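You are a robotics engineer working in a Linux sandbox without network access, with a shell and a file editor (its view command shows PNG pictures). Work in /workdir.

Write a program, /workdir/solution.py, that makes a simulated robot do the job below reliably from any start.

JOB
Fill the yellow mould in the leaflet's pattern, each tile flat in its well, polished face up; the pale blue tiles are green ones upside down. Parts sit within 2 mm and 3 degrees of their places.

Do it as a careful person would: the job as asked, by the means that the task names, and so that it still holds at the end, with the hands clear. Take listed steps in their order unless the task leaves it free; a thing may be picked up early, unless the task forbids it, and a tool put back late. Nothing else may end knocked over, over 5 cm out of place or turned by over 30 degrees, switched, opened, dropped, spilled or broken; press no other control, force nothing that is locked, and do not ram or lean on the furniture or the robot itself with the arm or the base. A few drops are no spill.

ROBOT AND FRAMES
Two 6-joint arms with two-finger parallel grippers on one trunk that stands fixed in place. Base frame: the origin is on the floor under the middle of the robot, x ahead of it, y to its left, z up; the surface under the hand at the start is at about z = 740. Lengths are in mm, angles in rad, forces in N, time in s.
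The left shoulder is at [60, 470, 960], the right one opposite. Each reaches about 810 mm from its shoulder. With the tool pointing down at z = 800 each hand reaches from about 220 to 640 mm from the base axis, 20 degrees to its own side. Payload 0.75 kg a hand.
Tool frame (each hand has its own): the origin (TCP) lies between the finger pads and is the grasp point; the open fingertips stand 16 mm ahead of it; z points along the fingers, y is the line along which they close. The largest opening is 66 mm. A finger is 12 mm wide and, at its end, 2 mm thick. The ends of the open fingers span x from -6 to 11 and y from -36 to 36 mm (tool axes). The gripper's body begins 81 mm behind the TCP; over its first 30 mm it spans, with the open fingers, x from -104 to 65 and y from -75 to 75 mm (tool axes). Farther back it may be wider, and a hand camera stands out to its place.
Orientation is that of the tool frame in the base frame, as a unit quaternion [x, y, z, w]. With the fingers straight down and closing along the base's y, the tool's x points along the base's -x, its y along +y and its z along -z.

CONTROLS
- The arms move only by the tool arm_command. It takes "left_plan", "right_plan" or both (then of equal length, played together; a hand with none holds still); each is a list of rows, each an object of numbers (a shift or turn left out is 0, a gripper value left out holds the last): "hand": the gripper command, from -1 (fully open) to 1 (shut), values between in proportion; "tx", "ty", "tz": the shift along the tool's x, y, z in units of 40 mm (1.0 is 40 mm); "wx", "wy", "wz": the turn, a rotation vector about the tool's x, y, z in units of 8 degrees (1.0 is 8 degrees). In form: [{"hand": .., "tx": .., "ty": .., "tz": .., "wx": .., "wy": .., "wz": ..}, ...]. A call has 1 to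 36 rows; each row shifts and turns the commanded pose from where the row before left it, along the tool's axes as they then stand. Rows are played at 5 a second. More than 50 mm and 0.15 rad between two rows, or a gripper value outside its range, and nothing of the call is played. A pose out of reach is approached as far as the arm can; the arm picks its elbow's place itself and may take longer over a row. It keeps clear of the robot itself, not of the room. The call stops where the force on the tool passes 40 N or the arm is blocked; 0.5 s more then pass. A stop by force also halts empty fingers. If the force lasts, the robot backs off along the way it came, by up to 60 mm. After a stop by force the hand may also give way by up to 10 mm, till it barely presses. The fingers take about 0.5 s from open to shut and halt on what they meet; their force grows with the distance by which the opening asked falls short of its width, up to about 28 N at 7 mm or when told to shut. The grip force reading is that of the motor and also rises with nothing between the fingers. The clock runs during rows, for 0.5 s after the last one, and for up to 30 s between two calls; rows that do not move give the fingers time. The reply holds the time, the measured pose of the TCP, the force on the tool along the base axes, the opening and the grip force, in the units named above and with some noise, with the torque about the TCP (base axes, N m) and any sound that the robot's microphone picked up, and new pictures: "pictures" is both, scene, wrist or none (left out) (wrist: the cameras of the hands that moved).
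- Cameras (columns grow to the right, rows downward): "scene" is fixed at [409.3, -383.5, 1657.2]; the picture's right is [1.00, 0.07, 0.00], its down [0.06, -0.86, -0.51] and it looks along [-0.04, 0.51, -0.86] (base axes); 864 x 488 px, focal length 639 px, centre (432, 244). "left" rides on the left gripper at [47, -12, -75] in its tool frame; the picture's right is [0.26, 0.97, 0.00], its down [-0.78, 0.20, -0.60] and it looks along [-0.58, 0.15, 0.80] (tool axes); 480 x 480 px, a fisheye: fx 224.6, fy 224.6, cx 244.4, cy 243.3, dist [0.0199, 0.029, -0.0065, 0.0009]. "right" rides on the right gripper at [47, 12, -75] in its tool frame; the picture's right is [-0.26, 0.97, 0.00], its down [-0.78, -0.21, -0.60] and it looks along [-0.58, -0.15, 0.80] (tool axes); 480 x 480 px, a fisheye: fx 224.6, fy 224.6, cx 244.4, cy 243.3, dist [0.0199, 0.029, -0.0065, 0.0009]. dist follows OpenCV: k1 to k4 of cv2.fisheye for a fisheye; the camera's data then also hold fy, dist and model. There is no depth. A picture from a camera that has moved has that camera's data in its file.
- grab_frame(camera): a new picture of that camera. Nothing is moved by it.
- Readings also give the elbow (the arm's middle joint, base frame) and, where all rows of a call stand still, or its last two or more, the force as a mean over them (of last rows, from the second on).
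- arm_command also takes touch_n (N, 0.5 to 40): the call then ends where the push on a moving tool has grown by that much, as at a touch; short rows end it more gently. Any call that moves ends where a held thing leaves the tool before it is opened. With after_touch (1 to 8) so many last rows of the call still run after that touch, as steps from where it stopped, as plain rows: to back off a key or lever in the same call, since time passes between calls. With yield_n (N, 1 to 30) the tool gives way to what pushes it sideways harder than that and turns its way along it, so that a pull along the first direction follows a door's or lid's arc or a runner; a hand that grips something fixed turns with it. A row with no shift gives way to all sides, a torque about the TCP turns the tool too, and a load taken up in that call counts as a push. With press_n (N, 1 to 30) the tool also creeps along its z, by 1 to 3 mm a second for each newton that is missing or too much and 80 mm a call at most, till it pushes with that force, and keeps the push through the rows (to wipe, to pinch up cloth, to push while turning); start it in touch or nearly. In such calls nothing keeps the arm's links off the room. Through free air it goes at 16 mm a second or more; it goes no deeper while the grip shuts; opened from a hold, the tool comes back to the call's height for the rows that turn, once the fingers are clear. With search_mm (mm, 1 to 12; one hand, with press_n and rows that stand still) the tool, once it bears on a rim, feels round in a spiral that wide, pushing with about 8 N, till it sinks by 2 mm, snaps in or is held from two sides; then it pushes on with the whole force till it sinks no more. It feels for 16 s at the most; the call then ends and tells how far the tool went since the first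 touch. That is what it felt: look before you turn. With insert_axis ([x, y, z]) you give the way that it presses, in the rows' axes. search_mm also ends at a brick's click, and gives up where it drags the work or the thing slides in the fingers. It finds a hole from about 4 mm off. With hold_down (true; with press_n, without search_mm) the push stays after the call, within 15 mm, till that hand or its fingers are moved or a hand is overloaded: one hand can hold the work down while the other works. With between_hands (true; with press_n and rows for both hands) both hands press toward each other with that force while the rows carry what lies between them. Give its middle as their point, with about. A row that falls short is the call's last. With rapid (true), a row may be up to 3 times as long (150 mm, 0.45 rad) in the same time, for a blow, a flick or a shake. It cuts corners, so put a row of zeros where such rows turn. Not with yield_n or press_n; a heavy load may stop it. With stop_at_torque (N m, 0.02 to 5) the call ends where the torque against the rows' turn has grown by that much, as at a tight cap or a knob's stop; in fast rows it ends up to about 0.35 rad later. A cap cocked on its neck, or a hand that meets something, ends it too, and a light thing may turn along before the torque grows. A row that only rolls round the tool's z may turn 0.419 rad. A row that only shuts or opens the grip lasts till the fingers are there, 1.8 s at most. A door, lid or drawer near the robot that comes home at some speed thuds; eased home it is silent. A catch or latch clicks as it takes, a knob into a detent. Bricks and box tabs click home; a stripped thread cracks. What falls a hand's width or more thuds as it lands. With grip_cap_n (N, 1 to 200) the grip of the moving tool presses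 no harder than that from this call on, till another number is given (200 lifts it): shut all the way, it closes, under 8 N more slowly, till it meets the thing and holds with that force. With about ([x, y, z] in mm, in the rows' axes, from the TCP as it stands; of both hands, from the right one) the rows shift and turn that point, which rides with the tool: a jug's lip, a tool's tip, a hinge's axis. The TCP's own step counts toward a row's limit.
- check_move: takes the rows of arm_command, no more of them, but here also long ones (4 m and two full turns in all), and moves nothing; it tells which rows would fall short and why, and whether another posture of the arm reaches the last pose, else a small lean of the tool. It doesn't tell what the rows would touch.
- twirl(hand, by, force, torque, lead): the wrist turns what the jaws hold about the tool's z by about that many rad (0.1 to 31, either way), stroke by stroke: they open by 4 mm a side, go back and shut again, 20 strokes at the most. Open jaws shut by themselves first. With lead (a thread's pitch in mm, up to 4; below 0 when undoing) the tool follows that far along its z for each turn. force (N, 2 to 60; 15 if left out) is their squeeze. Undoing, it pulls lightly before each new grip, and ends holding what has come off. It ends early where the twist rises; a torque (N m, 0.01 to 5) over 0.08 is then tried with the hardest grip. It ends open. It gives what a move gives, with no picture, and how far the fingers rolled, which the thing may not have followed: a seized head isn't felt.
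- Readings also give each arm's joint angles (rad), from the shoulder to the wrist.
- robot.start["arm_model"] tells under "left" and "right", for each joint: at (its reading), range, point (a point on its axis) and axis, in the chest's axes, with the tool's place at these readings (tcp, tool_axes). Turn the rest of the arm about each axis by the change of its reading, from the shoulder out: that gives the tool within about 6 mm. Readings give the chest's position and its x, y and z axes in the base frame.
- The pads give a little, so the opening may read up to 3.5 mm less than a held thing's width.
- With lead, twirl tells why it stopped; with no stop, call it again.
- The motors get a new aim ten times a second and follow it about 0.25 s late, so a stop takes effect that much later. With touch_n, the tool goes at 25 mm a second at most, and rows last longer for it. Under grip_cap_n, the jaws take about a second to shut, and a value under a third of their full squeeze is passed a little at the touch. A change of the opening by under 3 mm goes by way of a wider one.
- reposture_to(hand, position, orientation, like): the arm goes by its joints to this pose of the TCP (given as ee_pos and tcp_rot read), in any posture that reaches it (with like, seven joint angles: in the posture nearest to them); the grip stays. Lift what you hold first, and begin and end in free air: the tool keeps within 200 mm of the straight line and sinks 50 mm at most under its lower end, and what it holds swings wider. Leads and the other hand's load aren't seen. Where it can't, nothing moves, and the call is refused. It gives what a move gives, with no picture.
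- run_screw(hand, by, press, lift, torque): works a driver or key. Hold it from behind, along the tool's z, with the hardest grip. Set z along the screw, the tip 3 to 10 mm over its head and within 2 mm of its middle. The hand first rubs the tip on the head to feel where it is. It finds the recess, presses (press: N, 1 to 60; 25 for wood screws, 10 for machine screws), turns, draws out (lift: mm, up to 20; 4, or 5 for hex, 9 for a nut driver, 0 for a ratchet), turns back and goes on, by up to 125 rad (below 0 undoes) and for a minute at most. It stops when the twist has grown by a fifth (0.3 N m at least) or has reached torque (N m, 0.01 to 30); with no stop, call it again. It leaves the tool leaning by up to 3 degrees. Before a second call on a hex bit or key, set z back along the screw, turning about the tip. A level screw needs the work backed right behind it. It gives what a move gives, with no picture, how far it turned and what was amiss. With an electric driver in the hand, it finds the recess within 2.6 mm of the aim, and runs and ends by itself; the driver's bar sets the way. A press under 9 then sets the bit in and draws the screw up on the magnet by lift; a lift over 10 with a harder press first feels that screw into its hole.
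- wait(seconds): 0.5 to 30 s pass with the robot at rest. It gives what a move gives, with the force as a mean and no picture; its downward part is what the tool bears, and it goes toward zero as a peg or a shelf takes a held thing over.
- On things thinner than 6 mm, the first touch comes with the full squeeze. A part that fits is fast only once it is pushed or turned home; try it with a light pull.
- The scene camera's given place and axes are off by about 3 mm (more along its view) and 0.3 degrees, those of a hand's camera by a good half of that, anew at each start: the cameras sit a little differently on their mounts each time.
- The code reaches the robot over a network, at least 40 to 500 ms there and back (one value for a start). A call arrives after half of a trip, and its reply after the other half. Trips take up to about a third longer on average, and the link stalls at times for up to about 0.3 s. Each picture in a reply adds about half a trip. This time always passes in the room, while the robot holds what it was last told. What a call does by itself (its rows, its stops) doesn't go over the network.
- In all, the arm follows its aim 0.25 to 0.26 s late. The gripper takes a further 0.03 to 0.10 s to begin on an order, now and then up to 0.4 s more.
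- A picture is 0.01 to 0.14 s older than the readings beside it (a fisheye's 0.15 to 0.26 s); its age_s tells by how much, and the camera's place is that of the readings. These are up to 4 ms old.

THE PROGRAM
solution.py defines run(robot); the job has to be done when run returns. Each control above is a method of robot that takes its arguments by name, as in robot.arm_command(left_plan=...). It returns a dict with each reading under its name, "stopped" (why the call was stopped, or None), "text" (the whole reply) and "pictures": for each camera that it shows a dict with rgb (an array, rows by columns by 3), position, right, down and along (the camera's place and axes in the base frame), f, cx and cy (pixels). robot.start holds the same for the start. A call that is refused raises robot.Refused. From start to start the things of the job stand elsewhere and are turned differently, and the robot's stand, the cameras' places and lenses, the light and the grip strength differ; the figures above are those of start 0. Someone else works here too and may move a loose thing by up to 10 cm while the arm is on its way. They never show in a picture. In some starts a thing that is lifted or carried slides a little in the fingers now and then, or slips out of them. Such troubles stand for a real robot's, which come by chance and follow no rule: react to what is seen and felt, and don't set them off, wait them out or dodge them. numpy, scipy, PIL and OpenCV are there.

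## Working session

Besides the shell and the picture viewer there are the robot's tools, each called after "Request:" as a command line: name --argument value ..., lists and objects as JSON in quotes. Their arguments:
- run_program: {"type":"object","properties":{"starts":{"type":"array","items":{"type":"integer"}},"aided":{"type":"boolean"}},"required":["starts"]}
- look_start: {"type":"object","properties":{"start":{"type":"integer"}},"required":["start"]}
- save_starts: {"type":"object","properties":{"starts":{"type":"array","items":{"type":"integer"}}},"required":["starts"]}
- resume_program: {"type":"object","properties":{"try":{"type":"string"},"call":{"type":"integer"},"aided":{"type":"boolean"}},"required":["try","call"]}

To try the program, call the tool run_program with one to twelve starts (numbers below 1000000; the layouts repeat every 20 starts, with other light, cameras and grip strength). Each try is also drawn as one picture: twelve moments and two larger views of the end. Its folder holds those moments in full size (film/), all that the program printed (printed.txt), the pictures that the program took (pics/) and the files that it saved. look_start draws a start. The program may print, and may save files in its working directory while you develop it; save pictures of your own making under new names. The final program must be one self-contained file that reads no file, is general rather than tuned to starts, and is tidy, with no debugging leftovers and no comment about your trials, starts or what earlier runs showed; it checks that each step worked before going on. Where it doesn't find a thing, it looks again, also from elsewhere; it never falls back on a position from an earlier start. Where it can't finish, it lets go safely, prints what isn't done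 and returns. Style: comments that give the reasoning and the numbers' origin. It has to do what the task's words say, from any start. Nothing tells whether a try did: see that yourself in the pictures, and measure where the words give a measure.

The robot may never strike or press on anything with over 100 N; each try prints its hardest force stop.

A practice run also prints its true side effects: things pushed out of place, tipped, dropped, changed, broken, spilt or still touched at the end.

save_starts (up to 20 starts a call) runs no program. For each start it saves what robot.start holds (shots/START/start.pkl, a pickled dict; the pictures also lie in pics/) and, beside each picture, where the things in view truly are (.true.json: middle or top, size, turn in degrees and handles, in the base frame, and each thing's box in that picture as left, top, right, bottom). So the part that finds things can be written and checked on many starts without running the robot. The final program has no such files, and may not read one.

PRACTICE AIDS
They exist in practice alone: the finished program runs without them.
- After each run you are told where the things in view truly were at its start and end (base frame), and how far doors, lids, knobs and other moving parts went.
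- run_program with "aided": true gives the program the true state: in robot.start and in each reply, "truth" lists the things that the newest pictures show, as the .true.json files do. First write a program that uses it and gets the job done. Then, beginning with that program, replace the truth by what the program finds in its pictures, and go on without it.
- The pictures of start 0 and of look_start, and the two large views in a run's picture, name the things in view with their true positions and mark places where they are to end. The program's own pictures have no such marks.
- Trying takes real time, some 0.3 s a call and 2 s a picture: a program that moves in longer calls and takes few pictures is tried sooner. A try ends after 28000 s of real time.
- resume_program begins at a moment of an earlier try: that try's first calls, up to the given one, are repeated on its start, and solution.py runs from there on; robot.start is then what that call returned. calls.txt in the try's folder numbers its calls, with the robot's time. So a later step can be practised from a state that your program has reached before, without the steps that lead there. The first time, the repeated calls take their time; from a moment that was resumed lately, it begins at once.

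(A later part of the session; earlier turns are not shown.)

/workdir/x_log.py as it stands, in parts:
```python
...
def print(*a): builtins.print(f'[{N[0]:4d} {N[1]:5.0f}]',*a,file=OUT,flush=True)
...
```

Request:
run_program --starts '[17,18,2,11,1,7,0,13]'

```text
start 17: the program ran to its end; ended at 1035 s after 566 calls; force stops 0; side effects: none; picture: runs/017_start17/film.png
truly, at the start (base frame, mm): sample mould middle [403.0, 102.0, 744.0], turned -87.0 degrees; red mosaic tile middle [543.0, 285.0, 760.0], turned -93.0 degrees; green mosaic tile middle [303.0, 299.0, 760.0], turned -92.0 degrees; green mosaic tile middle [472.0, -220.0, 760.0], turned -104.0 degrees; cream mosaic tile middle [469.0, 377.0, 760.0], turned -96.0 degrees; green mosaic tile middle [309.0, 388.0, 760.0], turned -99.0 degrees; red mosaic tile middle [549.0, -241.0, 760.0], turned -99.0 degrees; cream mosaic tile middle [389.0, 381.0, 760.0], turned -93.0 degrees; green mosaic tile middle [463.0, 290.0, 760.0], turned -92.0 degrees; green mosaic tile middle [296.0, -271.0, 760.0], turned -102.0 degrees; cream mosaic tile middle [394.0, -202.0, 760.0], turned -101.0 degrees; red mosaic tile middle [383.0, 295.0, 760.0], turned -90.0 degrees; green mosaic tile middle [374.0, -288.0, 760.0], turned -105.0 degrees; cream mosaic tile middle [549.0, 372.0, 760.0], turned -95.0 degrees; green mosaic tile middle [316.0, -185.0, 760.0], turned -101.0 degrees; green mosaic tile middle [452.0, -306.0, 760.0], turned -102.0 degrees
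truly, at the end (base frame, mm): sample mould middle [386.0, 118.0, 744.0], turned -86.0 degrees; red mosaic tile middle [410.0, 145.0, 747.0], turned -176.0 degrees; green mosaic tile middle [417.0, 43.0, 747.0], turned -176.0 degrees; green mosaic tile middle [356.0, 193.0, 747.0], turned -86.0 degrees; cream mosaic tile middle [305.0, 190.0, 747.0], turned -176.0 degrees; green mosaic tile middle [308.0, 139.0, 747.0], turned -176.0 degrees; red mosaic tile middle [315.0, 37.0, 747.0], turned 4.0 degrees; cream mosaic tile middle [359.0, 142.0, 747.0], turned -176.0 degrees; green mosaic tile middle [465.0, 98.0, 747.0], turned -86.0 degrees; green mosaic tile middle [407.0, 197.0, 747.0], turned -86.0 degrees; cream mosaic tile middle [414.0, 94.0, 747.0], turned -176.0 degrees; red mosaic tile middle [458.0, 199.0, 747.0], turned -86.0 degrees; green mosaic tile middle [312.0, 87.0, 747.0], turned -176.0 degrees; cream mosaic tile middle [468.0, 47.0, 747.0], turned -176.0 degrees; green mosaic tile middle [461.0, 148.0, 747.0], turned -86.0 degrees; green mosaic tile middle [366.0, 40.0, 747.0], turned 94.0 degrees

start 18: the program ran to its end; ended at 880 s after 575 calls; force stops 0; side effects: none; picture: runs/017_start18/film.png
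truly, at the start (base frame, mm): sample mould middle [346.0, 148.0, 744.0], turned -104.0 degrees; red mosaic tile middle [477.0, 395.0, 760.0], turned -95.0 degrees; green mosaic tile middle [238.0, 416.0, 760.0], turned -94.0 degrees; green mosaic tile middle [392.0, -87.0, 760.0], turned -87.0 degrees; cream mosaic tile middle [406.0, 489.0, 760.0], turned -98.0 degrees; green mosaic tile middle [247.0, 504.0, 760.0], turned -100.0 degrees; red mosaic tile middle [472.0, -83.0, 760.0], turned -82.0 degrees; cream mosaic tile middle [327.0, 495.0, 760.0], turned -94.0 degrees; green mosaic tile middle [398.0, 402.0, 760.0], turned -94.0 degrees; green mosaic tile middle [239.0, -188.0, 760.0], turned -85.0 degrees; cream mosaic tile middle [313.0, -92.0, 760.0], turned -84.0 degrees; red mosaic tile middle [318.0, 409.0, 760.0], turned -92.0 degrees; green mosaic tile middle [319.0, -180.0, 760.0], turned -88.0 degrees; cream mosaic tile middle [486.0, 482.0, 760.0], turned -96.0 degrees; green mosaic tile middle [233.0, -100.0, 760.0], turned -83.0 degrees; green mosaic tile middle [399.0, -174.0, 760.0], turned -85.0 degrees
truly, at the end (base frame, mm): sample mould middle [381.0, 166.0, 744.0], turned -103.0 degrees; red mosaic tile middle [350.0, 147.0, 747.0], turned -103.0 degrees; green mosaic tile middle [339.0, 97.0, 747.0], turned 167.0 degrees; green mosaic tile middle [301.0, 159.0, 747.0], turned -103.0 degrees; cream mosaic tile middle [324.0, 259.0, 747.0], turned -103.0 degrees; green mosaic tile middle [388.0, 86.0, 747.0], turned -103.0 degrees; red mosaic tile middle [289.0, 110.0, 747.0], turned -14.0 degrees; cream mosaic tile middle [400.0, 135.0, 747.0], turned -103.0 degrees; green mosaic tile middle [449.0, 124.0, 747.0], turned -103.0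 degrees; green mosaic tile middle [461.0, 173.0, 747.0], turned 167.0 degrees; cream mosaic tile middle [438.0, 74.0, 747.0], turned -13.0 degrees; red mosaic tile middle [412.0, 185.0, 747.0], turned -103.0 degrees; green mosaic tile middle [374.0, 246.0, 747.0], turned -13.0 degrees; cream mosaic tile middle [362.0, 197.0, 747.0], turned -103.0 degrees; green mosaic tile middle [313.0, 209.0, 747.0], turned 167.0 degrees; green mosaic tile middle [423.0, 234.0, 747.0], turned 77.0 degrees

start 2: the program ran to its end; ended at 769 s after 452 calls; force stops 0; side effects: none; picture: runs/017_start2/film.png
truly, at the start (base frame, mm): sample mould middle [361.0, 55.0, 744.0], turned -7.0 degrees; green mosaic tile middle [302.0, 302.0, 760.0], turned -85.0 degrees; green mosaic tile middle [447.0, -154.0, 760.0], turned -78.0 degrees; cream mosaic tile middle [457.0, 399.0, 760.0], turned -90.0 degrees; green mosaic tile middle [298.0, 390.0, 760.0], turned -92.0 degrees; red mosaic tile middle [525.0, -138.0, 760.0], turned -73.0 degrees; cream mosaic tile middle [377.0, 393.0, 760.0], turned -86.0 degrees; green mosaic tile middle [461.0, 311.0, 760.0], turned -86.0 degrees; green mosaic tile middle [310.0, -276.0, 760.0], turned -76.0 degrees; cream mosaic tile middle [368.0, -171.0, 760.0], turned -75.0 degrees; red mosaic tile middle [381.0, 307.0, 760.0], turned -84.0 degrees; green mosaic tile middle [388.0, -257.0, 760.0], turned -79.0 degrees; cream mosaic tile middle [537.0, 402.0, 760.0], turned -88.0 degrees; green mosaic tile middle [291.0, -191.0, 760.0], turned -75.0 degrees; green mosaic tile middle [466.0, -239.0, 760.0], turned -76.0 degrees; red mosaic tile middle [544.0, -221.0, 760.0], turned -80.0 degrees
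truly, at the end (base frame, mm): sample mould middle [353.0, 71.0, 744.0], turned -7.0 degrees; red mosaic tile middle [438.0, 138.0, 747.0], turned -97.0 degrees; green mosaic tile middle [337.0, 150.0, 747.0], turned -97.0 degrees; green mosaic tile middle [274.0, 55.0, 747.0], turned 83.0 degrees; cream mosaic tile middle [286.0, 156.0, 747.0], turned 173.0 degrees; green mosaic tile middle [388.0, 144.0, 747.0], turned -97.0 degrees; red mosaic tile middle [325.0, 49.0, 747.0], turned -7.0 degrees; cream mosaic tile middle [331.0, 100.0, 747.0], turned 173.0 degrees; green mosaic tile middle [280.0, 106.0, 747.0], turned 173.0 degrees; green mosaic tile middle [432.0, 87.0, 747.0], turned 173.0 degrees; cream mosaic tile middle [420.0, -14.0, 747.0], turned -7.0 degrees; red mosaic tile middle [381.0, 94.0, 747.0], turned -97.0 degrees; green mosaic tile middle [369.0, -8.0, 747.0], turned -7.0 degrees; cream mosaic tile middle [375.0, 43.0, 747.0], turned 173.0 degrees; green mosaic tile middle [426.0, 37.0, 747.0], turned -97.0 degrees; green mosaic tile middle [319.0, -1.0, 747.0], turned 83.0 degrees

start 11: the program ran to its end; ended at 1111 s after 661 calls; force stops 1, the hardest at 47 N; side effects: none; picture: runs/017_start11/film.png
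truly, at the start (base frame, mm): sample mould middle [334.0, 215.0, 744.0], turned -8.0 degrees; red mosaic tile middle [516.0, 411.0, 760.0], turned -92.0 degrees; green mosaic tile middle [276.0, 419.0, 760.0], turned -90.0 degrees; green mosaic tile middle [475.0, -1.0, 760.0], turned -96.0 degrees; cream mosaic tile middle [440.0, 501.0, 760.0], turned -95.0 degrees; green mosaic tile middle [280.0, 507.0, 760.0], turned -97.0 degrees; red mosaic tile middle [555.0, -10.0, 760.0], turned -91.0 degrees; cream mosaic tile middle [360.0, 503.0, 760.0], turned -91.0 degrees; green mosaic tile middle [436.0, 413.0, 760.0], turned -91.0 degrees; green mosaic tile middle [308.0, -75.0, 760.0], turned -94.0 degrees; cream mosaic tile middle [396.0, 7.0, 760.0], turned -93.0 degrees; red mosaic tile middle [356.0, 416.0, 760.0], turned -89.0 degrees; green mosaic tile middle [388.0, -81.0, 760.0], turned -97.0 degrees; cream mosaic tile middle [520.0, 498.0, 760.0], turned -93.0 degrees; green mosaic tile middle [316.0, 12.0, 760.0], turned -93.0 degrees; green mosaic tile middle [467.0, -88.0, 760.0], turned -94.0 degrees
truly, at the end (base frame, mm): sample mould middle [366.0, 222.0, 744.0], turned -8.0 degrees; red mosaic tile middle [394.0, 245.0, 747.0], turned -98.0 degrees; green mosaic tile middle [438.0, 187.0, 747.0], turned -7.0 degrees; green mosaic tile middle [381.0, 144.0, 747.0], turned -98.0 degrees; cream mosaic tile middle [431.0, 137.0, 747.0], turned -98.0 degrees; green mosaic tile middle [401.0, 295.0, 747.0], turned -98.0 degrees; red mosaic tile middle [279.0, 157.0, 747.0], turned -98.0 degrees; cream mosaic tile middle [388.0, 194.0, 747.0], turned -98.0 degrees; green mosaic tile middle [445.0, 238.0, 747.0], turned -98.0 degrees; green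 mosaic tile middle [330.0, 150.0, 747.0], turned -98.0 degrees; cream mosaic tile middle [300.0, 309.0, 747.0], turned -8.0 degrees; red mosaic tile middle [452.0, 288.0, 747.0], turned -98.0 degrees; green mosaic tile middle [286.0, 208.0, 747.0], turned -8.0 degrees; cream mosaic tile middle [344.0, 251.0, 747.0], turned -98.0 degrees; green mosaic tile middle [350.0, 302.0, 747.0], turned -98.0 degrees; green mosaic tile middle [293.0, 258.0, 747.0], turned -98.0 degrees

start 1: the program ran to its end; ended at 1149 s after 714 calls; force stops 0; side effects: none; picture: runs/017_start1/film.png
truly, at the start (base frame, mm): sample mould middle [488.0, 98.0, 744.0], turned 98.0 degrees; red mosaic tile middle [537.0, 339.0, 760.0], turned -95.0 degrees; green mosaic tile middle [298.0, 361.0, 760.0], turned -94.0 degrees; green mosaic tile middle [506.0, -111.0, 760.0], turned -90.0 degrees; cream mosaic tile middle [466.0, 434.0, 760.0], turned -98.0 degrees; green mosaic tile middle [307.0, 449.0, 760.0], turned -101.0 degrees; red mosaic tile middle [586.0, -111.0, 760.0], turned -85.0 degrees; cream mosaic tile middle [386.0, 440.0, 760.0], turned -94.0 degrees; green mosaic tile middle [457.0, 346.0, 760.0], turned -94.0 degrees; green mosaic tile middle [348.0, -203.0, 760.0], turned -88.0 degrees; cream mosaic tile middle [426.0, -112.0, 760.0], turned -87.0 degrees; red mosaic tile middle [377.0, 354.0, 760.0], turned -92.0 degrees; green mosaic tile middle [428.0, -200.0, 760.0], turned -91.0 degrees; cream mosaic tile middle [545.0, 426.0, 760.0], turned -96.0 degrees; green mosaic tile middle [346.0, -116.0, 760.0], turned -86.0 degrees; green mosaic tile middle [508.0, -198.0, 760.0], turned -88.0 degrees
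truly, at the end (base frame, mm): sample mould middle [388.0, 194.0, 744.0], turned 91.0 degrees; red mosaic tile middle [463.0, 272.0, 747.0], turned -89.0 degrees; green mosaic tile middle [361.0, 270.0, 747.0], turned -89.0 degrees; green mosaic tile middle [415.0, 118.0, 747.0], turned 91.0 degrees; cream mosaic tile middle [309.0, 269.0, 747.0], turned -89.0 degrees; green mosaic tile middle [411.0, 271.0, 747.0], turned -89.0 degrees; red mosaic tile middle [313.0, 116.0, 747.0], turned 1.0 degrees; cream mosaic tile middle [361.0, 219.0, 747.0], turned -89.0 degrees; green mosaic tile middle [364.0, 117.0, 747.0], turned -179.0 degrees; green mosaic tile middle [465.0, 170.0, 747.0], turned -179.0 degrees; cream mosaic tile middle [413.0, 169.0, 747.0], turned 1.0 degrees; red mosaic tile middle [363.0, 168.0, 747.0], turned -179.0 degrees; green mosaic tile middle [312.0, 167.0, 747.0], turned -89.0 degrees; cream mosaic tile middle [466.0, 119.0, 747.0], turned -89.0 degrees; green mosaic tile middle [463.0, 221.0, 747.0], turned -89.0 degrees; green mosaic tile middle [311.0, 218.0, 747.0], turned 1.0 degrees

start 7: the program ran to its end; ended at 948 s after 486 calls; force stops 0; side effects: none; picture: runs/017_start7/film.png
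truly, at the start (base frame, mm): sample mould middle [418.0, 126.0, 744.0], turned 178.0 degrees; red mosaic tile middle [616.0, 327.0, 760.0], turned -87.0 degrees; green mosaic tile middle [376.0, 314.0, 760.0], turned -85.0 degrees; green mosaic tile middle [507.0, -128.0, 760.0], turned -102.0 degrees; cream mosaic tile middle [532.0, 410.0, 760.0], turned -90.0 degrees; green mosaic tile middle [372.0, 403.0, 760.0], turned -92.0 degrees; red mosaic tile middle [585.0, -145.0, 760.0], turned -97.0 degrees; cream mosaic tile middle [452.0, 405.0, 760.0], turned -86.0 degrees; green mosaic tile middle [536.0, 323.0, 760.0], turned -86.0 degrees; green mosaic tile middle [333.0, -185.0, 760.0], turned -100.0 degrees; cream mosaic tile middle [429.0, -113.0, 760.0], turned -99.0 degrees; red mosaic tile middle [456.0, 319.0, 760.0], turned -84.0 degrees; green mosaic tile middle [412.0, -199.0, 760.0], turned -103.0 degrees; cream mosaic tile middle [612.0, 414.0, 760.0], turned -88.0 degrees; green mosaic tile middle [350.0, -99.0, 760.0], turned -99.0 degrees; green mosaic tile middle [491.0, -214.0, 760.0], turned -100.0 degrees
truly, at the end (base frame, mm): sample mould middle [405.0, 139.0, 744.0], turned 178.0 degrees; red mosaic tile middle [431.0, 163.0, 747.0], turned -92.0 degrees; green mosaic tile middle [482.0, 162.0, 747.0], turned -92.0 degrees; green mosaic tile middle [432.0, 214.0, 747.0], turned 178.0 degrees; cream mosaic tile middle [380.0, 164.0, 747.0], turned -91.0 degrees; green mosaic tile middle [329.0, 166.0, 747.0], turned -92.0 degrees; red mosaic tile middle [326.0, 64.0, 747.0], turned 179.0 degrees; cream mosaic tile middle [330.0, 217.0, 747.0], turned -92.0 degrees; green mosaic tile middle [481.0, 111.0, 747.0], turned -92.0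 degrees; green mosaic tile middle [428.0, 61.0, 747.0], turned -91.0 degrees; cream mosaic tile middle [479.0, 60.0, 747.0], turned -2.0 degrees; red mosaic tile middle [483.0, 212.0, 747.0], turned -92.0 degrees; green mosaic tile middle [327.0, 116.0, 747.0], turned 88.0 degrees; cream mosaic tile middle [430.0, 112.0, 747.0], turned -91.0 degrees; green mosaic tile middle [381.0, 215.0, 747.0], turned -91.0 degrees; green mosaic tile middle [378.0, 62.0, 747.0], turned -2.0 degrees

start 0: the program ran to its end; ended at 859 s after 546 calls; force stops 0; side effects: none; picture: runs/017_start0/film.png
truly, at the start (base frame, mm): sample mould middle [412.0, 215.0, 744.0], turned 7.0 degrees; red mosaic tile middle [588.0, 491.0, 760.0], turned -76.0 degrees; green mosaic tile middle [355.0, 435.0, 760.0], turned -75.0 degrees; green mosaic tile middle [493.0, -27.0, 760.0], turned -99.0 degrees; cream mosaic tile middle [491.0, 558.0, 760.0], turned -79.0 degrees; green mosaic tile middle [335.0, 522.0, 760.0], turned -82.0 degrees; red mosaic tile middle [572.0, -41.0, 760.0], turned -94.0 degrees; cream mosaic tile middle [413.0, 539.0, 760.0], turned -76.0 degrees; green mosaic tile middle [510.0, 472.0, 760.0], turned -75.0 degrees; green mosaic tile middle [322.0, -93.0, 760.0], turned -97.0 degrees; cream mosaic tile middle [414.0, -16.0, 760.0], turned -96.0 degrees; red mosaic tile middle [433.0, 454.0, 760.0], turned -74.0 degrees; green mosaic tile middle [401.0, -103.0, 760.0], turned -100.0 degrees; cream mosaic tile middle [569.0, 576.0, 760.0], turned -78.0 degrees; green mosaic tile middle [334.0, -6.0, 760.0], turned -96.0 degrees; green mosaic tile middle [481.0, -114.0, 760.0], turned -97.0 degrees
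truly, at the end (base frame, mm): sample mould middle [386.0, 230.0, 744.0], turned 7.0 degrees; red mosaic tile middle [319.0, 146.0, 747.0], turned -173.0 degrees; green mosaic tile middle [313.0, 196.0, 747.0], turned -173.0 degrees; green mosaic tile middle [403.0, 309.0, 747.0], turned -83.0 degrees; cream mosaic tile middle [415.0, 208.0, 747.0], turned -83.0 degrees; green mosaic tile middle [352.0, 303.0, 747.0], turned -83.0 degrees; red mosaic tile middle [364.0, 202.0, 747.0], turned 7.0 degrees; cream mosaic tile middle [358.0, 252.0, 747.0], turned -83.0 degrees; green mosaic tile middle [370.0, 151.0, 747.0], turned -173.0 degrees; green mosaic tile middle [465.0, 214.0, 747.0], turned -83.0 degrees; cream mosaic tile middle [471.0, 163.0, 747.0], turned 7.0 degrees; red mosaic tile middle [409.0, 259.0, 747.0], turned -83.0 degrees; green mosaic tile middle [459.0, 264.0, 747.0], turned -83.0 degrees; cream mosaic tile middle [301.0, 297.0, 747.0], turned -83.0 degrees; green mosaic tile middle [421.0, 157.0, 747.0], turned -173.0 degrees; green mosaic tile middle [307.0, 246.0, 747.0], turned -83.0 degrees

start 13: the program ran to its end; ended at 906 s after 512 calls; force stops 0; side effects: none; picture: runs/017_start13/film.png
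truly, at the start (base frame, mm): sample mould middle [486.0, 207.0, 744.0], turned 25.0 degrees; red mosaic tile middle [636.0, 441.0, 760.0], turned -95.0 degrees; green mosaic tile middle [397.0, 463.0, 760.0], turned -94.0 degrees; green mosaic tile middle [501.0, -18.0, 760.0], turned -87.0 degrees; cream mosaic tile middle [566.0, 535.0, 760.0], turned -98.0 degrees; green mosaic tile middle [407.0, 552.0, 760.0], turned -101.0 degrees; red mosaic tile middle [581.0, -15.0, 760.0], turned -82.0 degrees; cream mosaic tile middle [486.0, 542.0, 760.0], turned -95.0 degrees; green mosaic tile middle [556.0, 448.0, 760.0], turned -94.0 degrees; green mosaic tile middle [348.0, -117.0, 760.0], turned -86.0 degrees; cream mosaic tile middle [422.0, -23.0, 760.0], turned -84.0 degrees; red mosaic tile middle [477.0, 456.0, 760.0], turned -93.0 degrees; green mosaic tile middle [427.0, -111.0, 760.0], turned -88.0 degrees; cream mosaic tile middle [645.0, 527.0, 760.0], turned -97.0 degrees; green mosaic tile middle [342.0, -30.0, 760.0], turned -84.0 degrees; green mosaic tile middle [507.0, -105.0, 760.0], turned -85.0 degrees
truly, at the end (base frame, mm): sample mould middle [462.0, 217.0, 744.0], turned 23.0 degrees; red mosaic tile middle [475.0, 251.0, 747.0], turned -157.0 degrees; green mosaic tile middle [522.0, 271.0, 747.0], turned -157.0 degrees; green mosaic tile middle [381.0, 210.0, 747.0], turned 114.0 degrees; cream mosaic tile middle [361.0, 257.0, 747.0], turned -157.0 degrees; green mosaic tile middle [455.0, 298.0, 747.0], turned -157.0 degrees; red mosaic tile middle [422.0, 117.0, 747.0], turned 23.0 degrees; cream mosaic tile middle [428.0, 231.0, 747.0], turned -157.0 degrees; green mosaic tile middle [542.0, 224.0, 747.0], turned -157.0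 degrees; green mosaic tile middle [516.0, 158.0, 747.0], turned -156.0 degrees; cream mosaic tile middle [562.0, 178.0, 747.0], turned -66.0 degrees; red mosaic tile middle [502.0, 318.0, 747.0], turned -67.0 degrees; green mosaic tile middle [469.0, 137.0, 747.0], turned 24.0 degrees; cream mosaic tile middle [495.0, 204.0, 747.0], turned -156.0 degrees; green mosaic tile middle [402.0, 164.0, 747.0], turned -157.0 degrees; green mosaic tile middle [408.0, 278.0, 747.0], turned -157.0 degrees
```

```bash
cd /workdir && ls runs/017_start11 && cat sq.py && for s in 17 18 2 11 1 7 0 13; do echo "== $s"; cat runs/017_start$s/printed.txt | head -5; grep -E "trouble|STOPPED|Not done|may not|drawn|restart|survey" runs/017_start$s/log.txt | cut -c1-200; done
```

```text
calls.txt
film
film.png
log.pkl
log.txt
pics
printed.txt
solution.py
import sys,re,subprocess,glob
# only what was unusual
for r in sys.argv[1:]:
  for d in sorted(glob.glob('/workdir/runs/'+r+('*' if 'start' not in r else ''))):
    o=subprocess.run(['python3','/workdir/sm.py',d.split('/')[-1]+'/'],capture_output=True,text=True).stdout
    ls=[re.sub(r' H\d+:\S*| #\d+ (recover|check_all|withdraw)| loose 16','',l) for l in o.split('\n') if l.strip()]
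    print('==',d.split('/')[-1],len(ls)-1,'picks, until',ls[-1].split()[1] if len(ls)>1 else '')
    for l in ls:
        l=re.sub(r'STOPPED stopped in row \d+ \(\w+ hand\): (.{22}).*?(?= #\d+ trouble)',r'STOP \1',l); l=re.sub(r' #\d+ trouble: stopped in row[^#]*',' ',l)
        l=re.sub(r'(green|red|cream) \1 ',r'\1 ',l)
        if re.search(r'STOP|trouble|straddle|drawn|Trace|Error|Not done',l) or l.count('<')>4: print(l[:520])
== 17
[   4     9]   survey
[  44    92] STOPPED stopped in row 4 (left hand): the held thing left the tool; the commanded pose is now the measured one
[  44    92]   restart [   5.2 -110.5  -14.8   11.2  104.1  -38.1]
[  44    92] trouble: stopped in row 4 (left hand): the held thing left the tool; the commanded pose is now the measured one
[  47    97]   survey
[  69   138] trouble: the mould isn't seen
[  82   164]   survey
[ 326   607] STOPPED stopped in row 7 (right hand): the held thing left the tool; the commanded pose is now the measured one
[ 326   607]   restart [-173.7  -45.1   92.3   48.9  -83.4 -411.5]
[ 326   607] trouble: stopped in row 7 (right hand): the held thing left the tool; the commanded pose is now the measured one
[ 329   612]   survey
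== 18
[   6    12]   survey
[  35    56]   drawn [ 33.2 -10.1   0.0] [0.0 0.0 0.9]
[ 325   506] STOPPED stopped in row 10 (left hand): the held thing left the tool; the commanded pose is now the measured one
[ 325   506]   restart [640.4  89.5 -49.2  42.4  74.6 470.1]
[ 325   506] trouble: stopped in row 10 (left hand): the held thing left the tool; the commanded pose is now the measured one
[ 328   510]   survey
== 2
[   6    12]   survey
[ 241   406] STOPPED stopped in row 7 (right hand): the held thing left the tool; the commanded pose is now the measured one
[ 241   406]   restart [-171.4  -32.2   87.4   43.8 -130.7  151.2]
[ 241   406] trouble: stopped in row 7 (right hand): the held thing left the tool; the commanded pose is now the measured one
[ 244   410]   survey
== 11
[   4     8]   survey
[  29    50]   drawn [41.2 -0.7  0.0] [0.0 0.0 0.3]
[  64   110] STOPPED stopped in row 10 (left hand): the held thing left the tool; the commanded pose is now the measured one
[  64   110]   restart [ 354.5 -370.1  737.1   38.4 -289.6  197.6]
[  64   110] trouble: stopped in row 10 (left hand): the held thing left the tool; the commanded pose is now the measured one
[  67   114]   survey
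[  85   149] STOPPED stopped in row 3 (left hand): the force on the tool passed its limit at 47 N (the readings are from after the stop); the commanded pose is now the measured one
[  85   149]   restart [-22.7  56.3  -8.0  -3.8 -13.0   0.7]
[  85   149] trouble: stopped in row 3 (left hand): the force on the tool passed its limit at 47 N (the readings are from after the stop); the commanded pose is now the measured one
[  88   152]   survey
[ 133   238] trouble: the tile isn't seen
[ 136   242]   survey
[ 158   289] STOPPED stopped in row 3 (left hand): the held thing left the tool; the commanded pose is now the measured one
[ 158   289]   restart [-4.5  1.3  9.4 -2.3 -1.1  4.4]
[ 158   289] trouble: stopped in row 3 (left hand): the held thing left the tool; the commanded pose is now the measured one
[ 161   293]   survey
[ 222   395] trouble: the mould isn't seen
[ 231   407] trouble: the mould isn't seen
[ 241   423]   survey
== 1
[   4     8]   survey
[  38    66]   drawn [-58.1  51.7   0.0] [0.0 0.0 0.4]
[  47    88] trouble: the tile has slid up between the fingers
[ 156   224] trouble: the tile doesn't go into its well
[ 166   242]   survey
== 7
[   4     9]   survey
[ 273   542] trouble: the tile has slid up between the fingers
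== 0
[   4     8]   survey
== 13
[   4     9]   survey
```

```bash
cd /workdir && cat > ends.py <<'EOF'
import sys,glob,cv2,numpy as np
# montage of the end views of the runs
run=sys.argv[1]; ims=[]
for d in sorted(glob.glob(f'runs/{run}_start*'),key=lambda d:int(d.split('start')[1])):
    print(d,sorted(x.split('/')[-1] for x in glob.glob(d+'/film/*'))[-4:])
EOF
python3 ends.py 017; cat lg.sh; cat vs.py; python3 -c "
import cv2; print(cv2.imread('runs/017_start11/film.png').shape)"
```

```text
runs/017_start0 ['08_441s.png', '09_549s.png', '10_755s.png', '11_859s.png']
runs/017_start1 ['08_722s.png', '09_847s.png', '10_991s.png', '11_1149s.png']
runs/017_start2 ['08_354s.png', '09_496s.png', '10_627s.png', '11_769s.png']
runs/017_start7 ['08_471s.png', '09_609s.png', '10_838s.png', '11_948s.png']
runs/017_start11 ['08_732s.png', '09_857s.png', '10_1001s.png', '11_1111s.png']
runs/017_start13 ['08_515s.png', '09_640s.png', '10_845s.png', '11_906s.png']
runs/017_start17 ['08_643s.png', '09_795s.png', '10_931s.png', '11_1035s.png']
runs/017_start18 ['08_497s.png', '09_614s.png', '10_805s.png', '11_880s.png']
#!/bin/bash
# lg.sh run from to : compact log
awk -v a=${2:-0} -v b=${3:-99999} '{n=substr($0,2,4)+0; if (substr($0,1,1)!="[" || (n>=a && n<=b)) print}' runs/$1/log.txt | sed -E 's/ +/ /g; s/\[ /[/g; s/ F \[.*//; s/-0\.0/0/g; s/ 0\.0/ 0/g' | cut -c1-${4:-170}
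# vs.py scale cols run:n[:key] ...   overlays of several looks
exec(open('/workdir/rv.py').read())
ims=[]; s=float(sys.argv[1])
for a in sys.argv[3:]:
    r,n,*k=a.split(':'); d,L=getlog(r if 'start' in r else f'{RUN}_start{r}') if 0 else (None,None)
    d=f'/workdir/runs/{r.replace("/","_start")}'; L=pickle.load(open(d+'/log.pkl','rb'))
    im=show(d,L,int(n),2,*k); im=cv2.resize(im,None,fx=s/2,fy=s/2,interpolation=cv2.INTER_AREA)[:int(440*s)]; cv2.putText(im,a,(5,20),0,0.6,(255,255,255),2); ims.append(im)
mont(ims,'v/a.png',int(sys.argv[2]),1)
(1000, 1280, 3)
```

View /workdir/runs/017_start11/film.png

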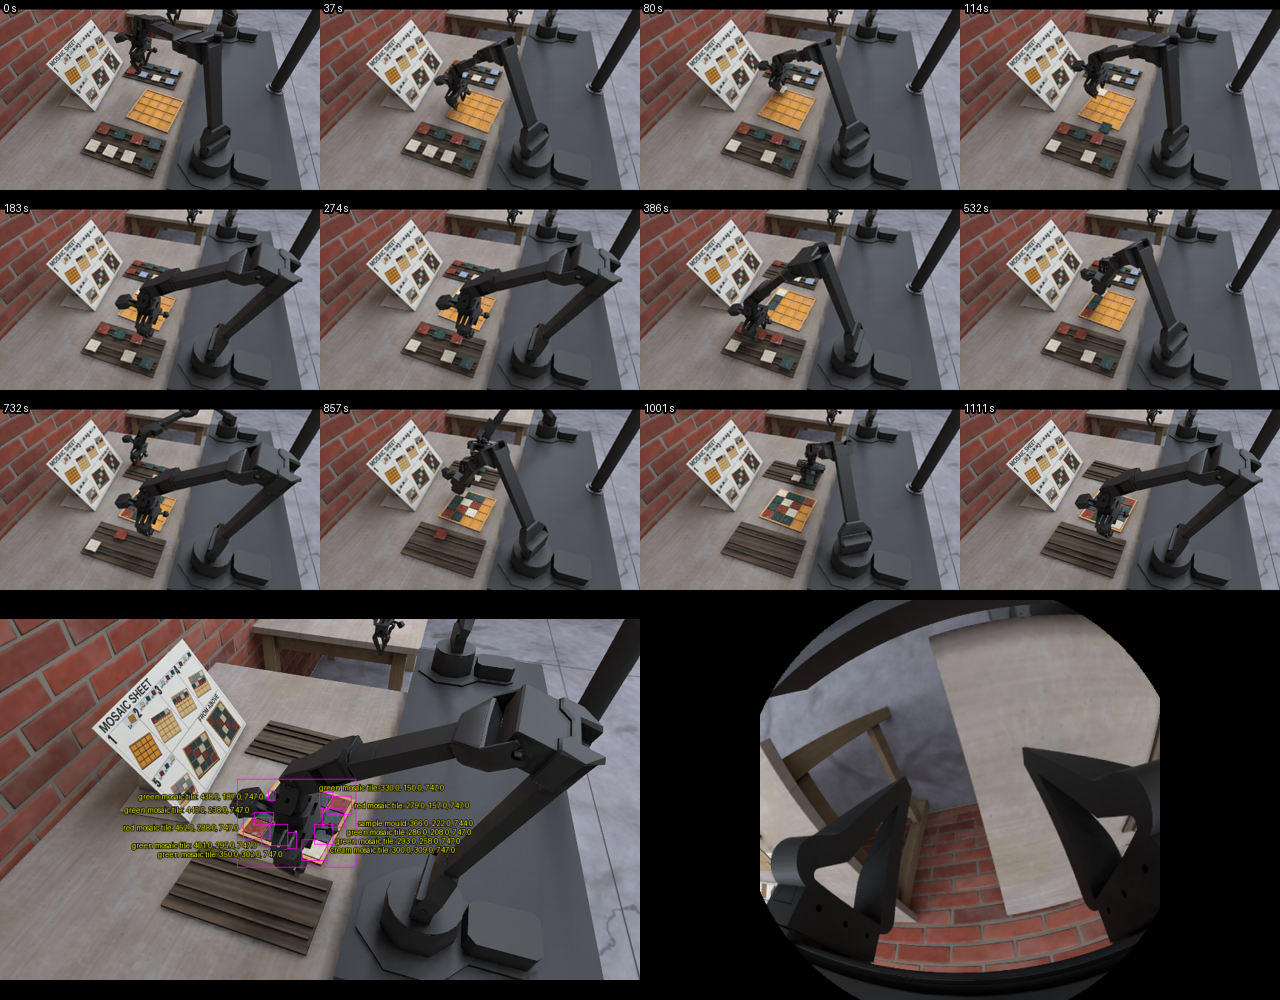

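```bash
cd /workdir && ls runs/017_start11/pics | tail -5; cat > ends.py <<'EOF'
import sys,glob,cv2,numpy as np
# montage of the last picture that each run took (the whole mould)
ims=[]
for run in sys.argv[1:]:
  for d in sorted(glob.glob(f'runs/{run}_start*'),key=lambda d:int(d.split('start')[1])):
    f=sorted(glob.glob(d+'/pics/*_left.png'),key=lambda f:int(f.split('/')[-1].split('_')[0]))[-1]
    im=cv2.imread(f); hsv=cv2.cvtColor(im,cv2.COLOR_BGR2HSV)
    im=cv2.resize(im[110:370,110:370],(400,400),interpolation=cv2.INTER_CUBIC)
    cv2.putText(im,d.split('/')[-1]+' '+f.split('/')[-1][:4],(5,18),0,0.55,(255,255,255),2); ims.append(im)
while len(ims)%4: ims.append(ims[0]*0)
cv2.imwrite('v/ends.png',np.vstack([np.hstack(ims[i:i+4]) for i in range(0,len(ims),4)]))
EOF
python3 ends.py 017 && echo ok
```

```text
704_left.png
708_left.json
708_left.png
710_left.json
710_left.png
ok
```

View /workdir/v/ends.png

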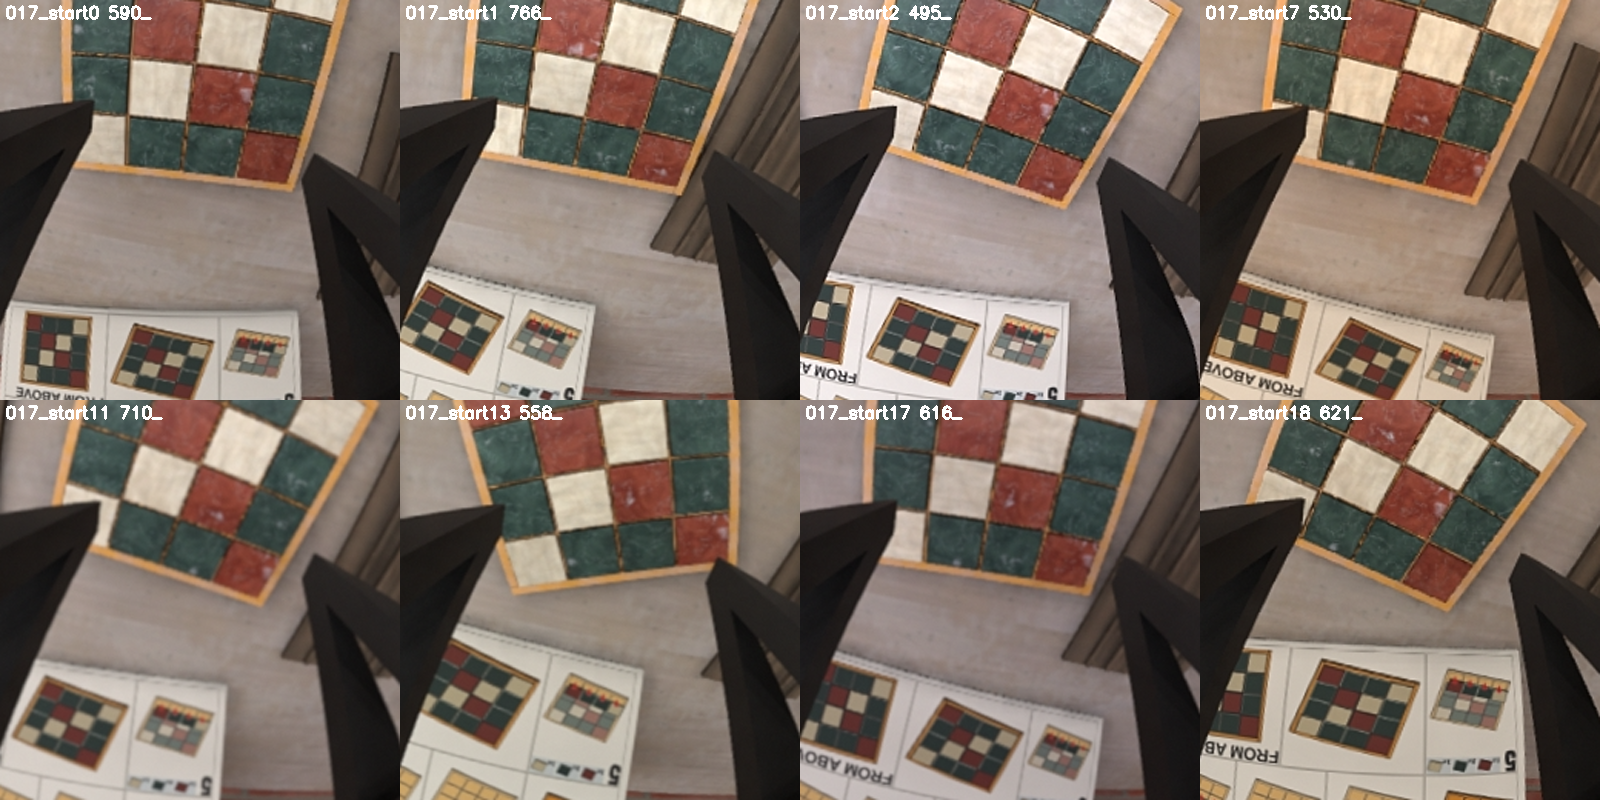

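```bash
cd /workdir && sed -i 's/im\[110:370,110:370\]/im[0:290,100:390]/' ends.py && ./lg.sh 017_start11 64 90 150; echo; ./lg.sh 017_start11 118 160 150 | grep -v step
```

```text
[64 110] STOPPED stopped in row 10 (left hand): the held thing left the tool; the commanded pose is now the measured one
[64 110] restart [354.5 -370.1 737.1 38.4 -289.6 197.6]
[64 110] trouble: stopped in row 10 (left hand): the held thing left the tool; the commanded pose is now the measured one
[64 110] recover
[66 112] step [-2.1 2.7 29.8] miss [0.2 2.6 3.3] [-0.5 -0.6 0]
[67 114] survey
[69 115] match mould 60 0.71 [-2.1 -3.0 0] [-0.2 0.1 -0.9]
[69 115] scan [('r', 1.55, 362, 413), ('b', 1.96, 321, 9), ('g', 1.7, 350, 341), ('b', 0.93, 437, 407), ('c', 1.83, 401, 3)]
[71 119] match rack 60 0.80 [0.7 1.0 0] [-0.1 -0.3 0.2]
[71 119] scan [('r', 1.0, 363, 413), ('r', 1.85, 528, 408), ('g', 1.89, 287, 505), ('g', 1.97, 352, 341), ('b', 0.93, 442, 411), ('c', 2.0, 367, 500),
[74 126] match rack 60 0.98 [-0.1 0 0.2] [-0.2 0.1 0.1]
[74 126] scan [('r', 1.71, 566, -17), ('r', 1.83, 554, -102), ('b', 0.98, 323, 5), ('g', 1.98, 473, -95), ('g', 1.97, 394, -87), ('b', 1.96, 314, -80)
[74 126] loose 15 [('c', 367, 500, 760.0), ('g', 473, -95, 760.0), ('g', 394, -87, 760.0), ('g', 352, 341, None), ('b', 314, -80, 760.0), ('b', 321, 9
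[74 126] (3, 1) green green False left 0
[74 126] pick
[77 141] match green 30 0.97 [-0.1 1.2 -3.4] [-9.5 0.3 0.5]
[77 141] grip
[78 143] step [5.6 7.3 -0.5] miss [2.9 -2.9 1.3] [-0.3 -0.4 -0.2]
[79 143] match green 15 0.79 [1.7 0.2 1.1] [-0.4 -0.2 0]
[80 144] step [-2.1 -3.4 -29.4] miss [3.0 -0.8 7.1] [-0.1 -0.6 0.2]
[81 145] step [-3.0 0.8 -7.1] miss [3.3 -0.7 7.1] [-0.3 -0.7 0.3]
[82 146] step [-3.3 0.7 -7.1] miss [3.4 -0.7 7.0] [-0.3 -0.7 0.3]
[83 148] step [-3.4 0.7 -7.0] miss [3.7 -0.7 6.9] [-0.3 -0.7 0.3]
[84 148] match green 0 0.97 [0.2 0.6 -0.5] [0.1 -0.4 0.4]
[85 149] STOPPED stopped in row 3 (left hand): the force on the tool passed its limit at 47 N (the readings are from after the stop); the commanded po
[85 149] restart [-22.7 56.3 -8.0 -3.8 -13.0 0.7]
[85 149] trouble: stopped in row 3 (left hand): the force on the tool passed its limit at 47 N (the readings are from after the stop); the commanded p
[85 149] recover
[87 151] step [0.3 7.2 29.1] miss [-0.2 1.2 -1.1] [0.1 0.1 -0.2]
[88 152] survey
[90 155] match mould 60 0.71 [0.4 0.6 0.3] [0 0.1 0.1]
[90 155] scan [('r', 1.92, 362, 413), ('b', 1.97, 321, 10), ('g', 1.68, 350, 341), ('c', 2.0, 402, 4)]

[119 211] match green held 0 0.90 [-1.3 0.4 0.7] [-1.5 -2.8 -0.6]
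[120 211] match mould 30 0.95 [0.9 2.2 0.6] [0 0.1 0.6]
[120 211] state [0.3 -1.6] h 68.8 [-0.8 -2.5 -1.1] depth 7.1
[123 214] match mould 0 0.98 [-0.1 0.4 -0.6] [0.0 -0.2 0.1]
[123 214] state [-1.8 -2.3] h 4.6 [0 0 -0.1] depth 7.1
[126 217] match green held 0 1.00 [-0.7 0.1 0.5] [-1.3 -1.2 -0.5]
[126 217] match mould 0 0.97 [-1.8 0.8 -0.1] [0.0 0 0.4]
[126 217] state [0.0 -0.7] h -4.1 [-1.3 -1.4 -0.7] depth 7.8
[126 217] let_go
[130 221] match mould 10 0.99 [0.4 -0.2 -0.3] [-0.2 -0.2 -0.1]
[130 221] misfit [0 0] 1.11
[130 221] (3, 2) green blue False right -15
[130 221] pick
[133 238] match blue 30 0.40 [0.0 0 0] [0.0 0 0]
[133 238] match blue 40 0.40 [0.0 0 0] [0.0 0 0]
[133 238] trouble: the tile isn't seen
[133 238] recover
[136 242] survey
[139 249] match mould 60 0.75 [-1.9 -2.7 -0.1] [0 0.2 -0.9]
[139 249] scan [('r', 1.97, 362, 413), ('b', 1.97, 321, 9), ('c', 1.77, 401, 3)]
[141 253] match rack 60 0.80 [-0.5 0.3 -0.1] [0 -0.1 0]
[141 253] scan [('r', 1.0, 364, 414), ('r', 1.88, 527, 408), ('g', 1.98, 286, 505), ('g', 1.72, 444, 410), ('c', 2.0, 367, 500), ('c', 1.74, 528, 495)
[144 259] match rack 60 1.00 [0.0 0.1 -0.1] [0.0 0 0]
[144 259] scan [('r', 1.93, 566, -17), ('r', 1.82, 555, -102), ('b', 0.99, 323, 7), ('g', 1.87, 474, -95), ('b', 1.97, 314, -80), ('g', 1.97, 394, -87
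[144 259] loose 14 [('c', 367, 500, 760.0), ('g', 286, 505, 760.0), ('b', 314, -80, 760.0), ('g', 394, -87, 760.0), ('r', 362, 413, 760.0), ('b', 321,
[144 259] (3, 2) green green False left 0
[144 259] pick
[147 276] match green 30 0.81 [-0.5 3.2 -0.1] [-0.2 0.1 0.6]
[147 276] grip
[150 279] match green 0 0.76 [-0.1 0.5 -0.4] [0.0 0 0]
[151 281] gripped 47.0 depth 4.7
[152 282] insert
[155 284] match mould 30 0.92 [2.0 2.7 0.8] [0.1 -0.1 0.8]
[155 284] state [-1.5 -4.8] h 67.9 [-0.2 0.3 -1.0] depth 4.6
[158 289] STOPPED stopped in row 3 (left hand): the held thing left the tool; the commanded pose is now the measured one
[158 289] restart [-4.5 1.3 9.4 -2.3 -1.1 4.4]
[158 289] trouble: stopped in row 3 (left hand): the held thing left the tool; the commanded pose is now the measured one
[158 289] recover
```

```bash
cd /workdir && ./lg.sh 017_start11 205 250 150 | grep -v step;  ./lg.sh 017_start17 55 85 150 | grep -v step; OMP_NUM_THREADS=1 python3 vs.py 1 4 017/11:77 017/11:84 017/11:132 017/11:133 017/11:222 017/11:231 017/17:69 017/17:77 2>&1 | tail -3
```

```text
[206 369] let_go
[208 371] (3, 3) red red False left 0
[208 371] pick
[210 381] match red 30 0.72 [3.5 0.7 0] [0.0 -0.2 -1.3]
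[210 381] grip
[215 386] match red 0 0.74 [0.1 0.1 -0.1] [0 -0.1 -0.2]
[216 387] gripped 46.9 depth 2.9
[217 388] insert
[219 391] match red held 0 0.89 [1.9 0.1 1.6] [-0.1 0.3 -0.2]
[219 391] match mould 30 0.83 [0.0 0.3 1.1] [0.1 0 -0.1]
[219 391] state [-3.4 -3.6] h 69.1 [-0.1 0.3 -0.5] depth 4.3
[222 395] match mould 0 0.46 [0.0 0 0] [0.0 0 0]
[222 395] match mould 110 0.46 [0.0 0 0] [0.0 0 0]
[222 395] trouble: the mould isn't seen
[222 395] recover
[226 401] match mould 60 0.69 [-0.9 -2.4 -0.6] [0.3 0.1 -0.2]
[226 401] state [95.2 -79.6] h 184.8 [5.3 6.9 7.5] depth 4.3
[226 401] insert
[228 403] match mould 30 0.84 [0.8 3.1 0.3] [-0.1 -0.1 0.3]
[228 403] state [-3.0 -2.7] h 68.6 [0.1 0 0.4] depth 4.3
[231 407] match mould 0 0.47 [0.0 0 0] [0.0 0 0]
[231 407] match mould 110 0.47 [0.0 0 0] [0.0 0 0]
[231 407] trouble: the mould isn't seen
[231 407] recover
[235 413] match mould 60 0.68 [-0.7 -3.9 -0.1] [0.2 0 -0.3]
[235 413] state [97.5 -79.7] h 183.2 [5.1 7.2 6.9] depth 4.3
[235 413] set_down
[237 417] match red held 0 0.72 [-0.2 -0.1 0.3] [-0.3 -0.2 -0.2]
[237 417] match rack 20 00 [0.0 0 0] [0.0 0 0]
[237 417] match rack 130 00 [0.0 0 0] [0.0 0 0]
[239 421] let_go
[241 423] survey
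[243 426] match mould 60 0.76 [0.4 1.0 -0.2] [-0.2 0 0.2]
[243 426] scan [('r', 1.94, 361, 413), ('r', 1.36, 436, 410), ('b', 1.97, 321, 9), ('c', 1.38, 401, 4)]
[245 430] match rack 60 0.79 [7.2 -3.8 0] [-0.1 0.1 -0.8]
[245 430] scan [('r', 1.0, 363, 415), ('r', 0.94, 436, 413), ('r', 1.8, 526, 409), ('g', 1.99, 285, 505), ('c', 1.8, 526, 496), ('c', 2.0, 366, 501)]
[248 438] match rack 60 0.99 [-0.1 -0.1 -0.2] [0.0 0 0]
[248 438] scan [('r', 1.8, 554, -103), ('b', 0.99, 323, 5), ('g', 1.92, 473, -95), ('g', 1.98, 394, -87), ('b', 1.96, 314, -80), ('b', 1.67, 482, -7),
[248 438] loose 13 [('c', 366, 501, 760.0), ('g', 285, 505, 760.0), ('g', 394, -87, 760.0), ('b', 321, 9, 760.0), ('b', 314, -80, 760.0), ('r', 361, 4
[248 438] (3, 3) red red False left 0
[248 438] pick
[57 123] match cream 30 1.00 [-1.4 2.8 -1.7] [1.7 -4.8 0.8]
[57 123] grip
[61 128] match cream 0 0.97 [0.2 -0.4 0.5] [-0.2 0.3 -0.3]
[62 130] gripped 47.1 depth 5.5
[63 131] insert
[65 133] match cream held 0 0.90 [0 0.3 0.8] [0.0 -0.4 -0.4]
[65 133] match mould 30 0.80 [-0.4 1.9 0.3] [0.1 -0.1 0.1]
[65 133] state [-1.4 -3.2] h 66.9 [0.3 -0.2 -0.4] depth 6.4
[69 138] match mould 0 0.41 [0.0 0 0] [0.0 0 0]
[69 138] match mould 110 0.41 [0.0 0 0] [0.0 0 0]
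[69 138] trouble: the mould isn't seen
[69 138] recover
[73 148] match mould 60 0.77 [-0.1 -2.3 0.2] [0.1 -0.3 -0.1]
[73 148] state [92.7 32.8] h 191.6 [16.3 25.6 85.6] depth 6.3
[73 148] set_down
[75 154] match rack 20 0.96 [-0.5 -2.0 0.6] [-0.2 0.2 0.1]
[80 162] let_go
[82 164] survey
[84 169] match mould 60 0.88 [-0.6 -0.2 -0.3] [-0.1 0.2 0]
[84 169] scan [('r', 1.95, 381, 292), ('g', 1.6, 301, 296), ('c', 1.98, 341, -84)]
  File "<string>", line 14, in show
  File "<string>", line 6, in picof
IndexError: list index out of range
```

```bash
cd /workdir && cat rv.py; ls runs/017_start11/pics | grep png | tr '\n' ' ' | cut -c1-900
```

```text
# replay helpers
exec(open('/workdir/dev.py').read())
def getlog(run):
    d=sorted(glob.glob(f'/workdir/runs/{run}*'))[0]; return d,pickle.load(open(d+'/log.pkl','rb'))
def picof(d,LOG,n):
    e=[e for e in LOG if e['k']=='look' and e['n']==n][0]
    k=[x['n'] for x in LOG if x['k']=='look'].index(n)
    fs=[f for f in sorted(glob.glob(d+'/pics/*.png'),key=lambda f:int(f.split('/')[-1].split('_')[0])) if '/000_' not in f and 'scene' not in f]
    p=loadpic(fs[k]); p.T=e['cam']; p.table=e['table']; p.hide_gripper(e['mount'],e['opening']); p.e=e
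    return p
def thingof(e,key='after'):
    t=Thing(e['colour'],e[key]); t.filled={w:None for w in e['filled']}; return t
def show(d,LOG,n,s=2,key='after'):
    p=picof(d,LOG,n); ms=[e for e in LOG if e['k']=='match' and e['n']==n]
    im=None
    for e in ms:
        p.T=e['cam']
        o=overlay(p,[thingof(e,key)],s,e['loose'] if e['colour'] in('mould','rack') else [])
        if im is None: im=o
        else:
            base=overlay(p,[],s); m=(o!=base).any(2); im[m]=o[m]
    return im if im is not None else overlay(p,[],s)
def zoom(d,LOG,n,z=4,r=90,which=0,key='after',gain=1.0,raw=False):
    p=picof(d,LOG,n); ms=[e for e in LOG if e['k']=='match' and e['n']==n]; e=ms[which]; p.T=e['cam']
    t=thingof(e,key); ts=[] if raw else [t]+[thingof(x) for x in ms if x['colour'] in('mould',)][-1:]
    im=crop(p,t,z,r,ts,gain); cv2.putText(im,str(n),(5,20),0,0.7,(255,255,255),2); return im
000_left.png 000_right.png 000_scene.png 009_left.png 012_left.png 016_right.png 020_left.png 025_left.png 028_left.png 037_left.png 040_left.png 045_left.png 051_left.png 056_left.png 060_left.png 065_left.png 069_left.png 072_left.png 075_left.png 085_left.png 087_left.png 091_right.png 095_left.png 097_left.png 103_left.png 110_left.png 112_left.png 116_right.png 120_left.png 122_left.png 128_left.png 133_left.png 138_left.png 143_left.png 144_left.png 148_left.png 151_left.png 155_left.png 159_right.png 166_left.png 168_left.png 171_right.png 175_left.png 178_left.png 182_left.png 183_left.png 192_left.png 194_left.png 198_right.png 201_left.png 205_left.png 208_left.png 213_left.png 218_left.png 220_left.png 226_left.png 228_left.png 230_left.png 232_left.png 237_left.png 243_left.png 249_left.png 253_left.png 256_left.png 260_left.png 262_left.png 266_left.png 270_left.png 272_left
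```

```bash
cd /workdir && OMP_NUM_THREADS=1 python3 vs.py 1 3 017/11:77 017/11:84 017/11:133 017/11:222 017/11:231 017/17:69 2>&1 | tail -3; echo done
```

```text
done
```

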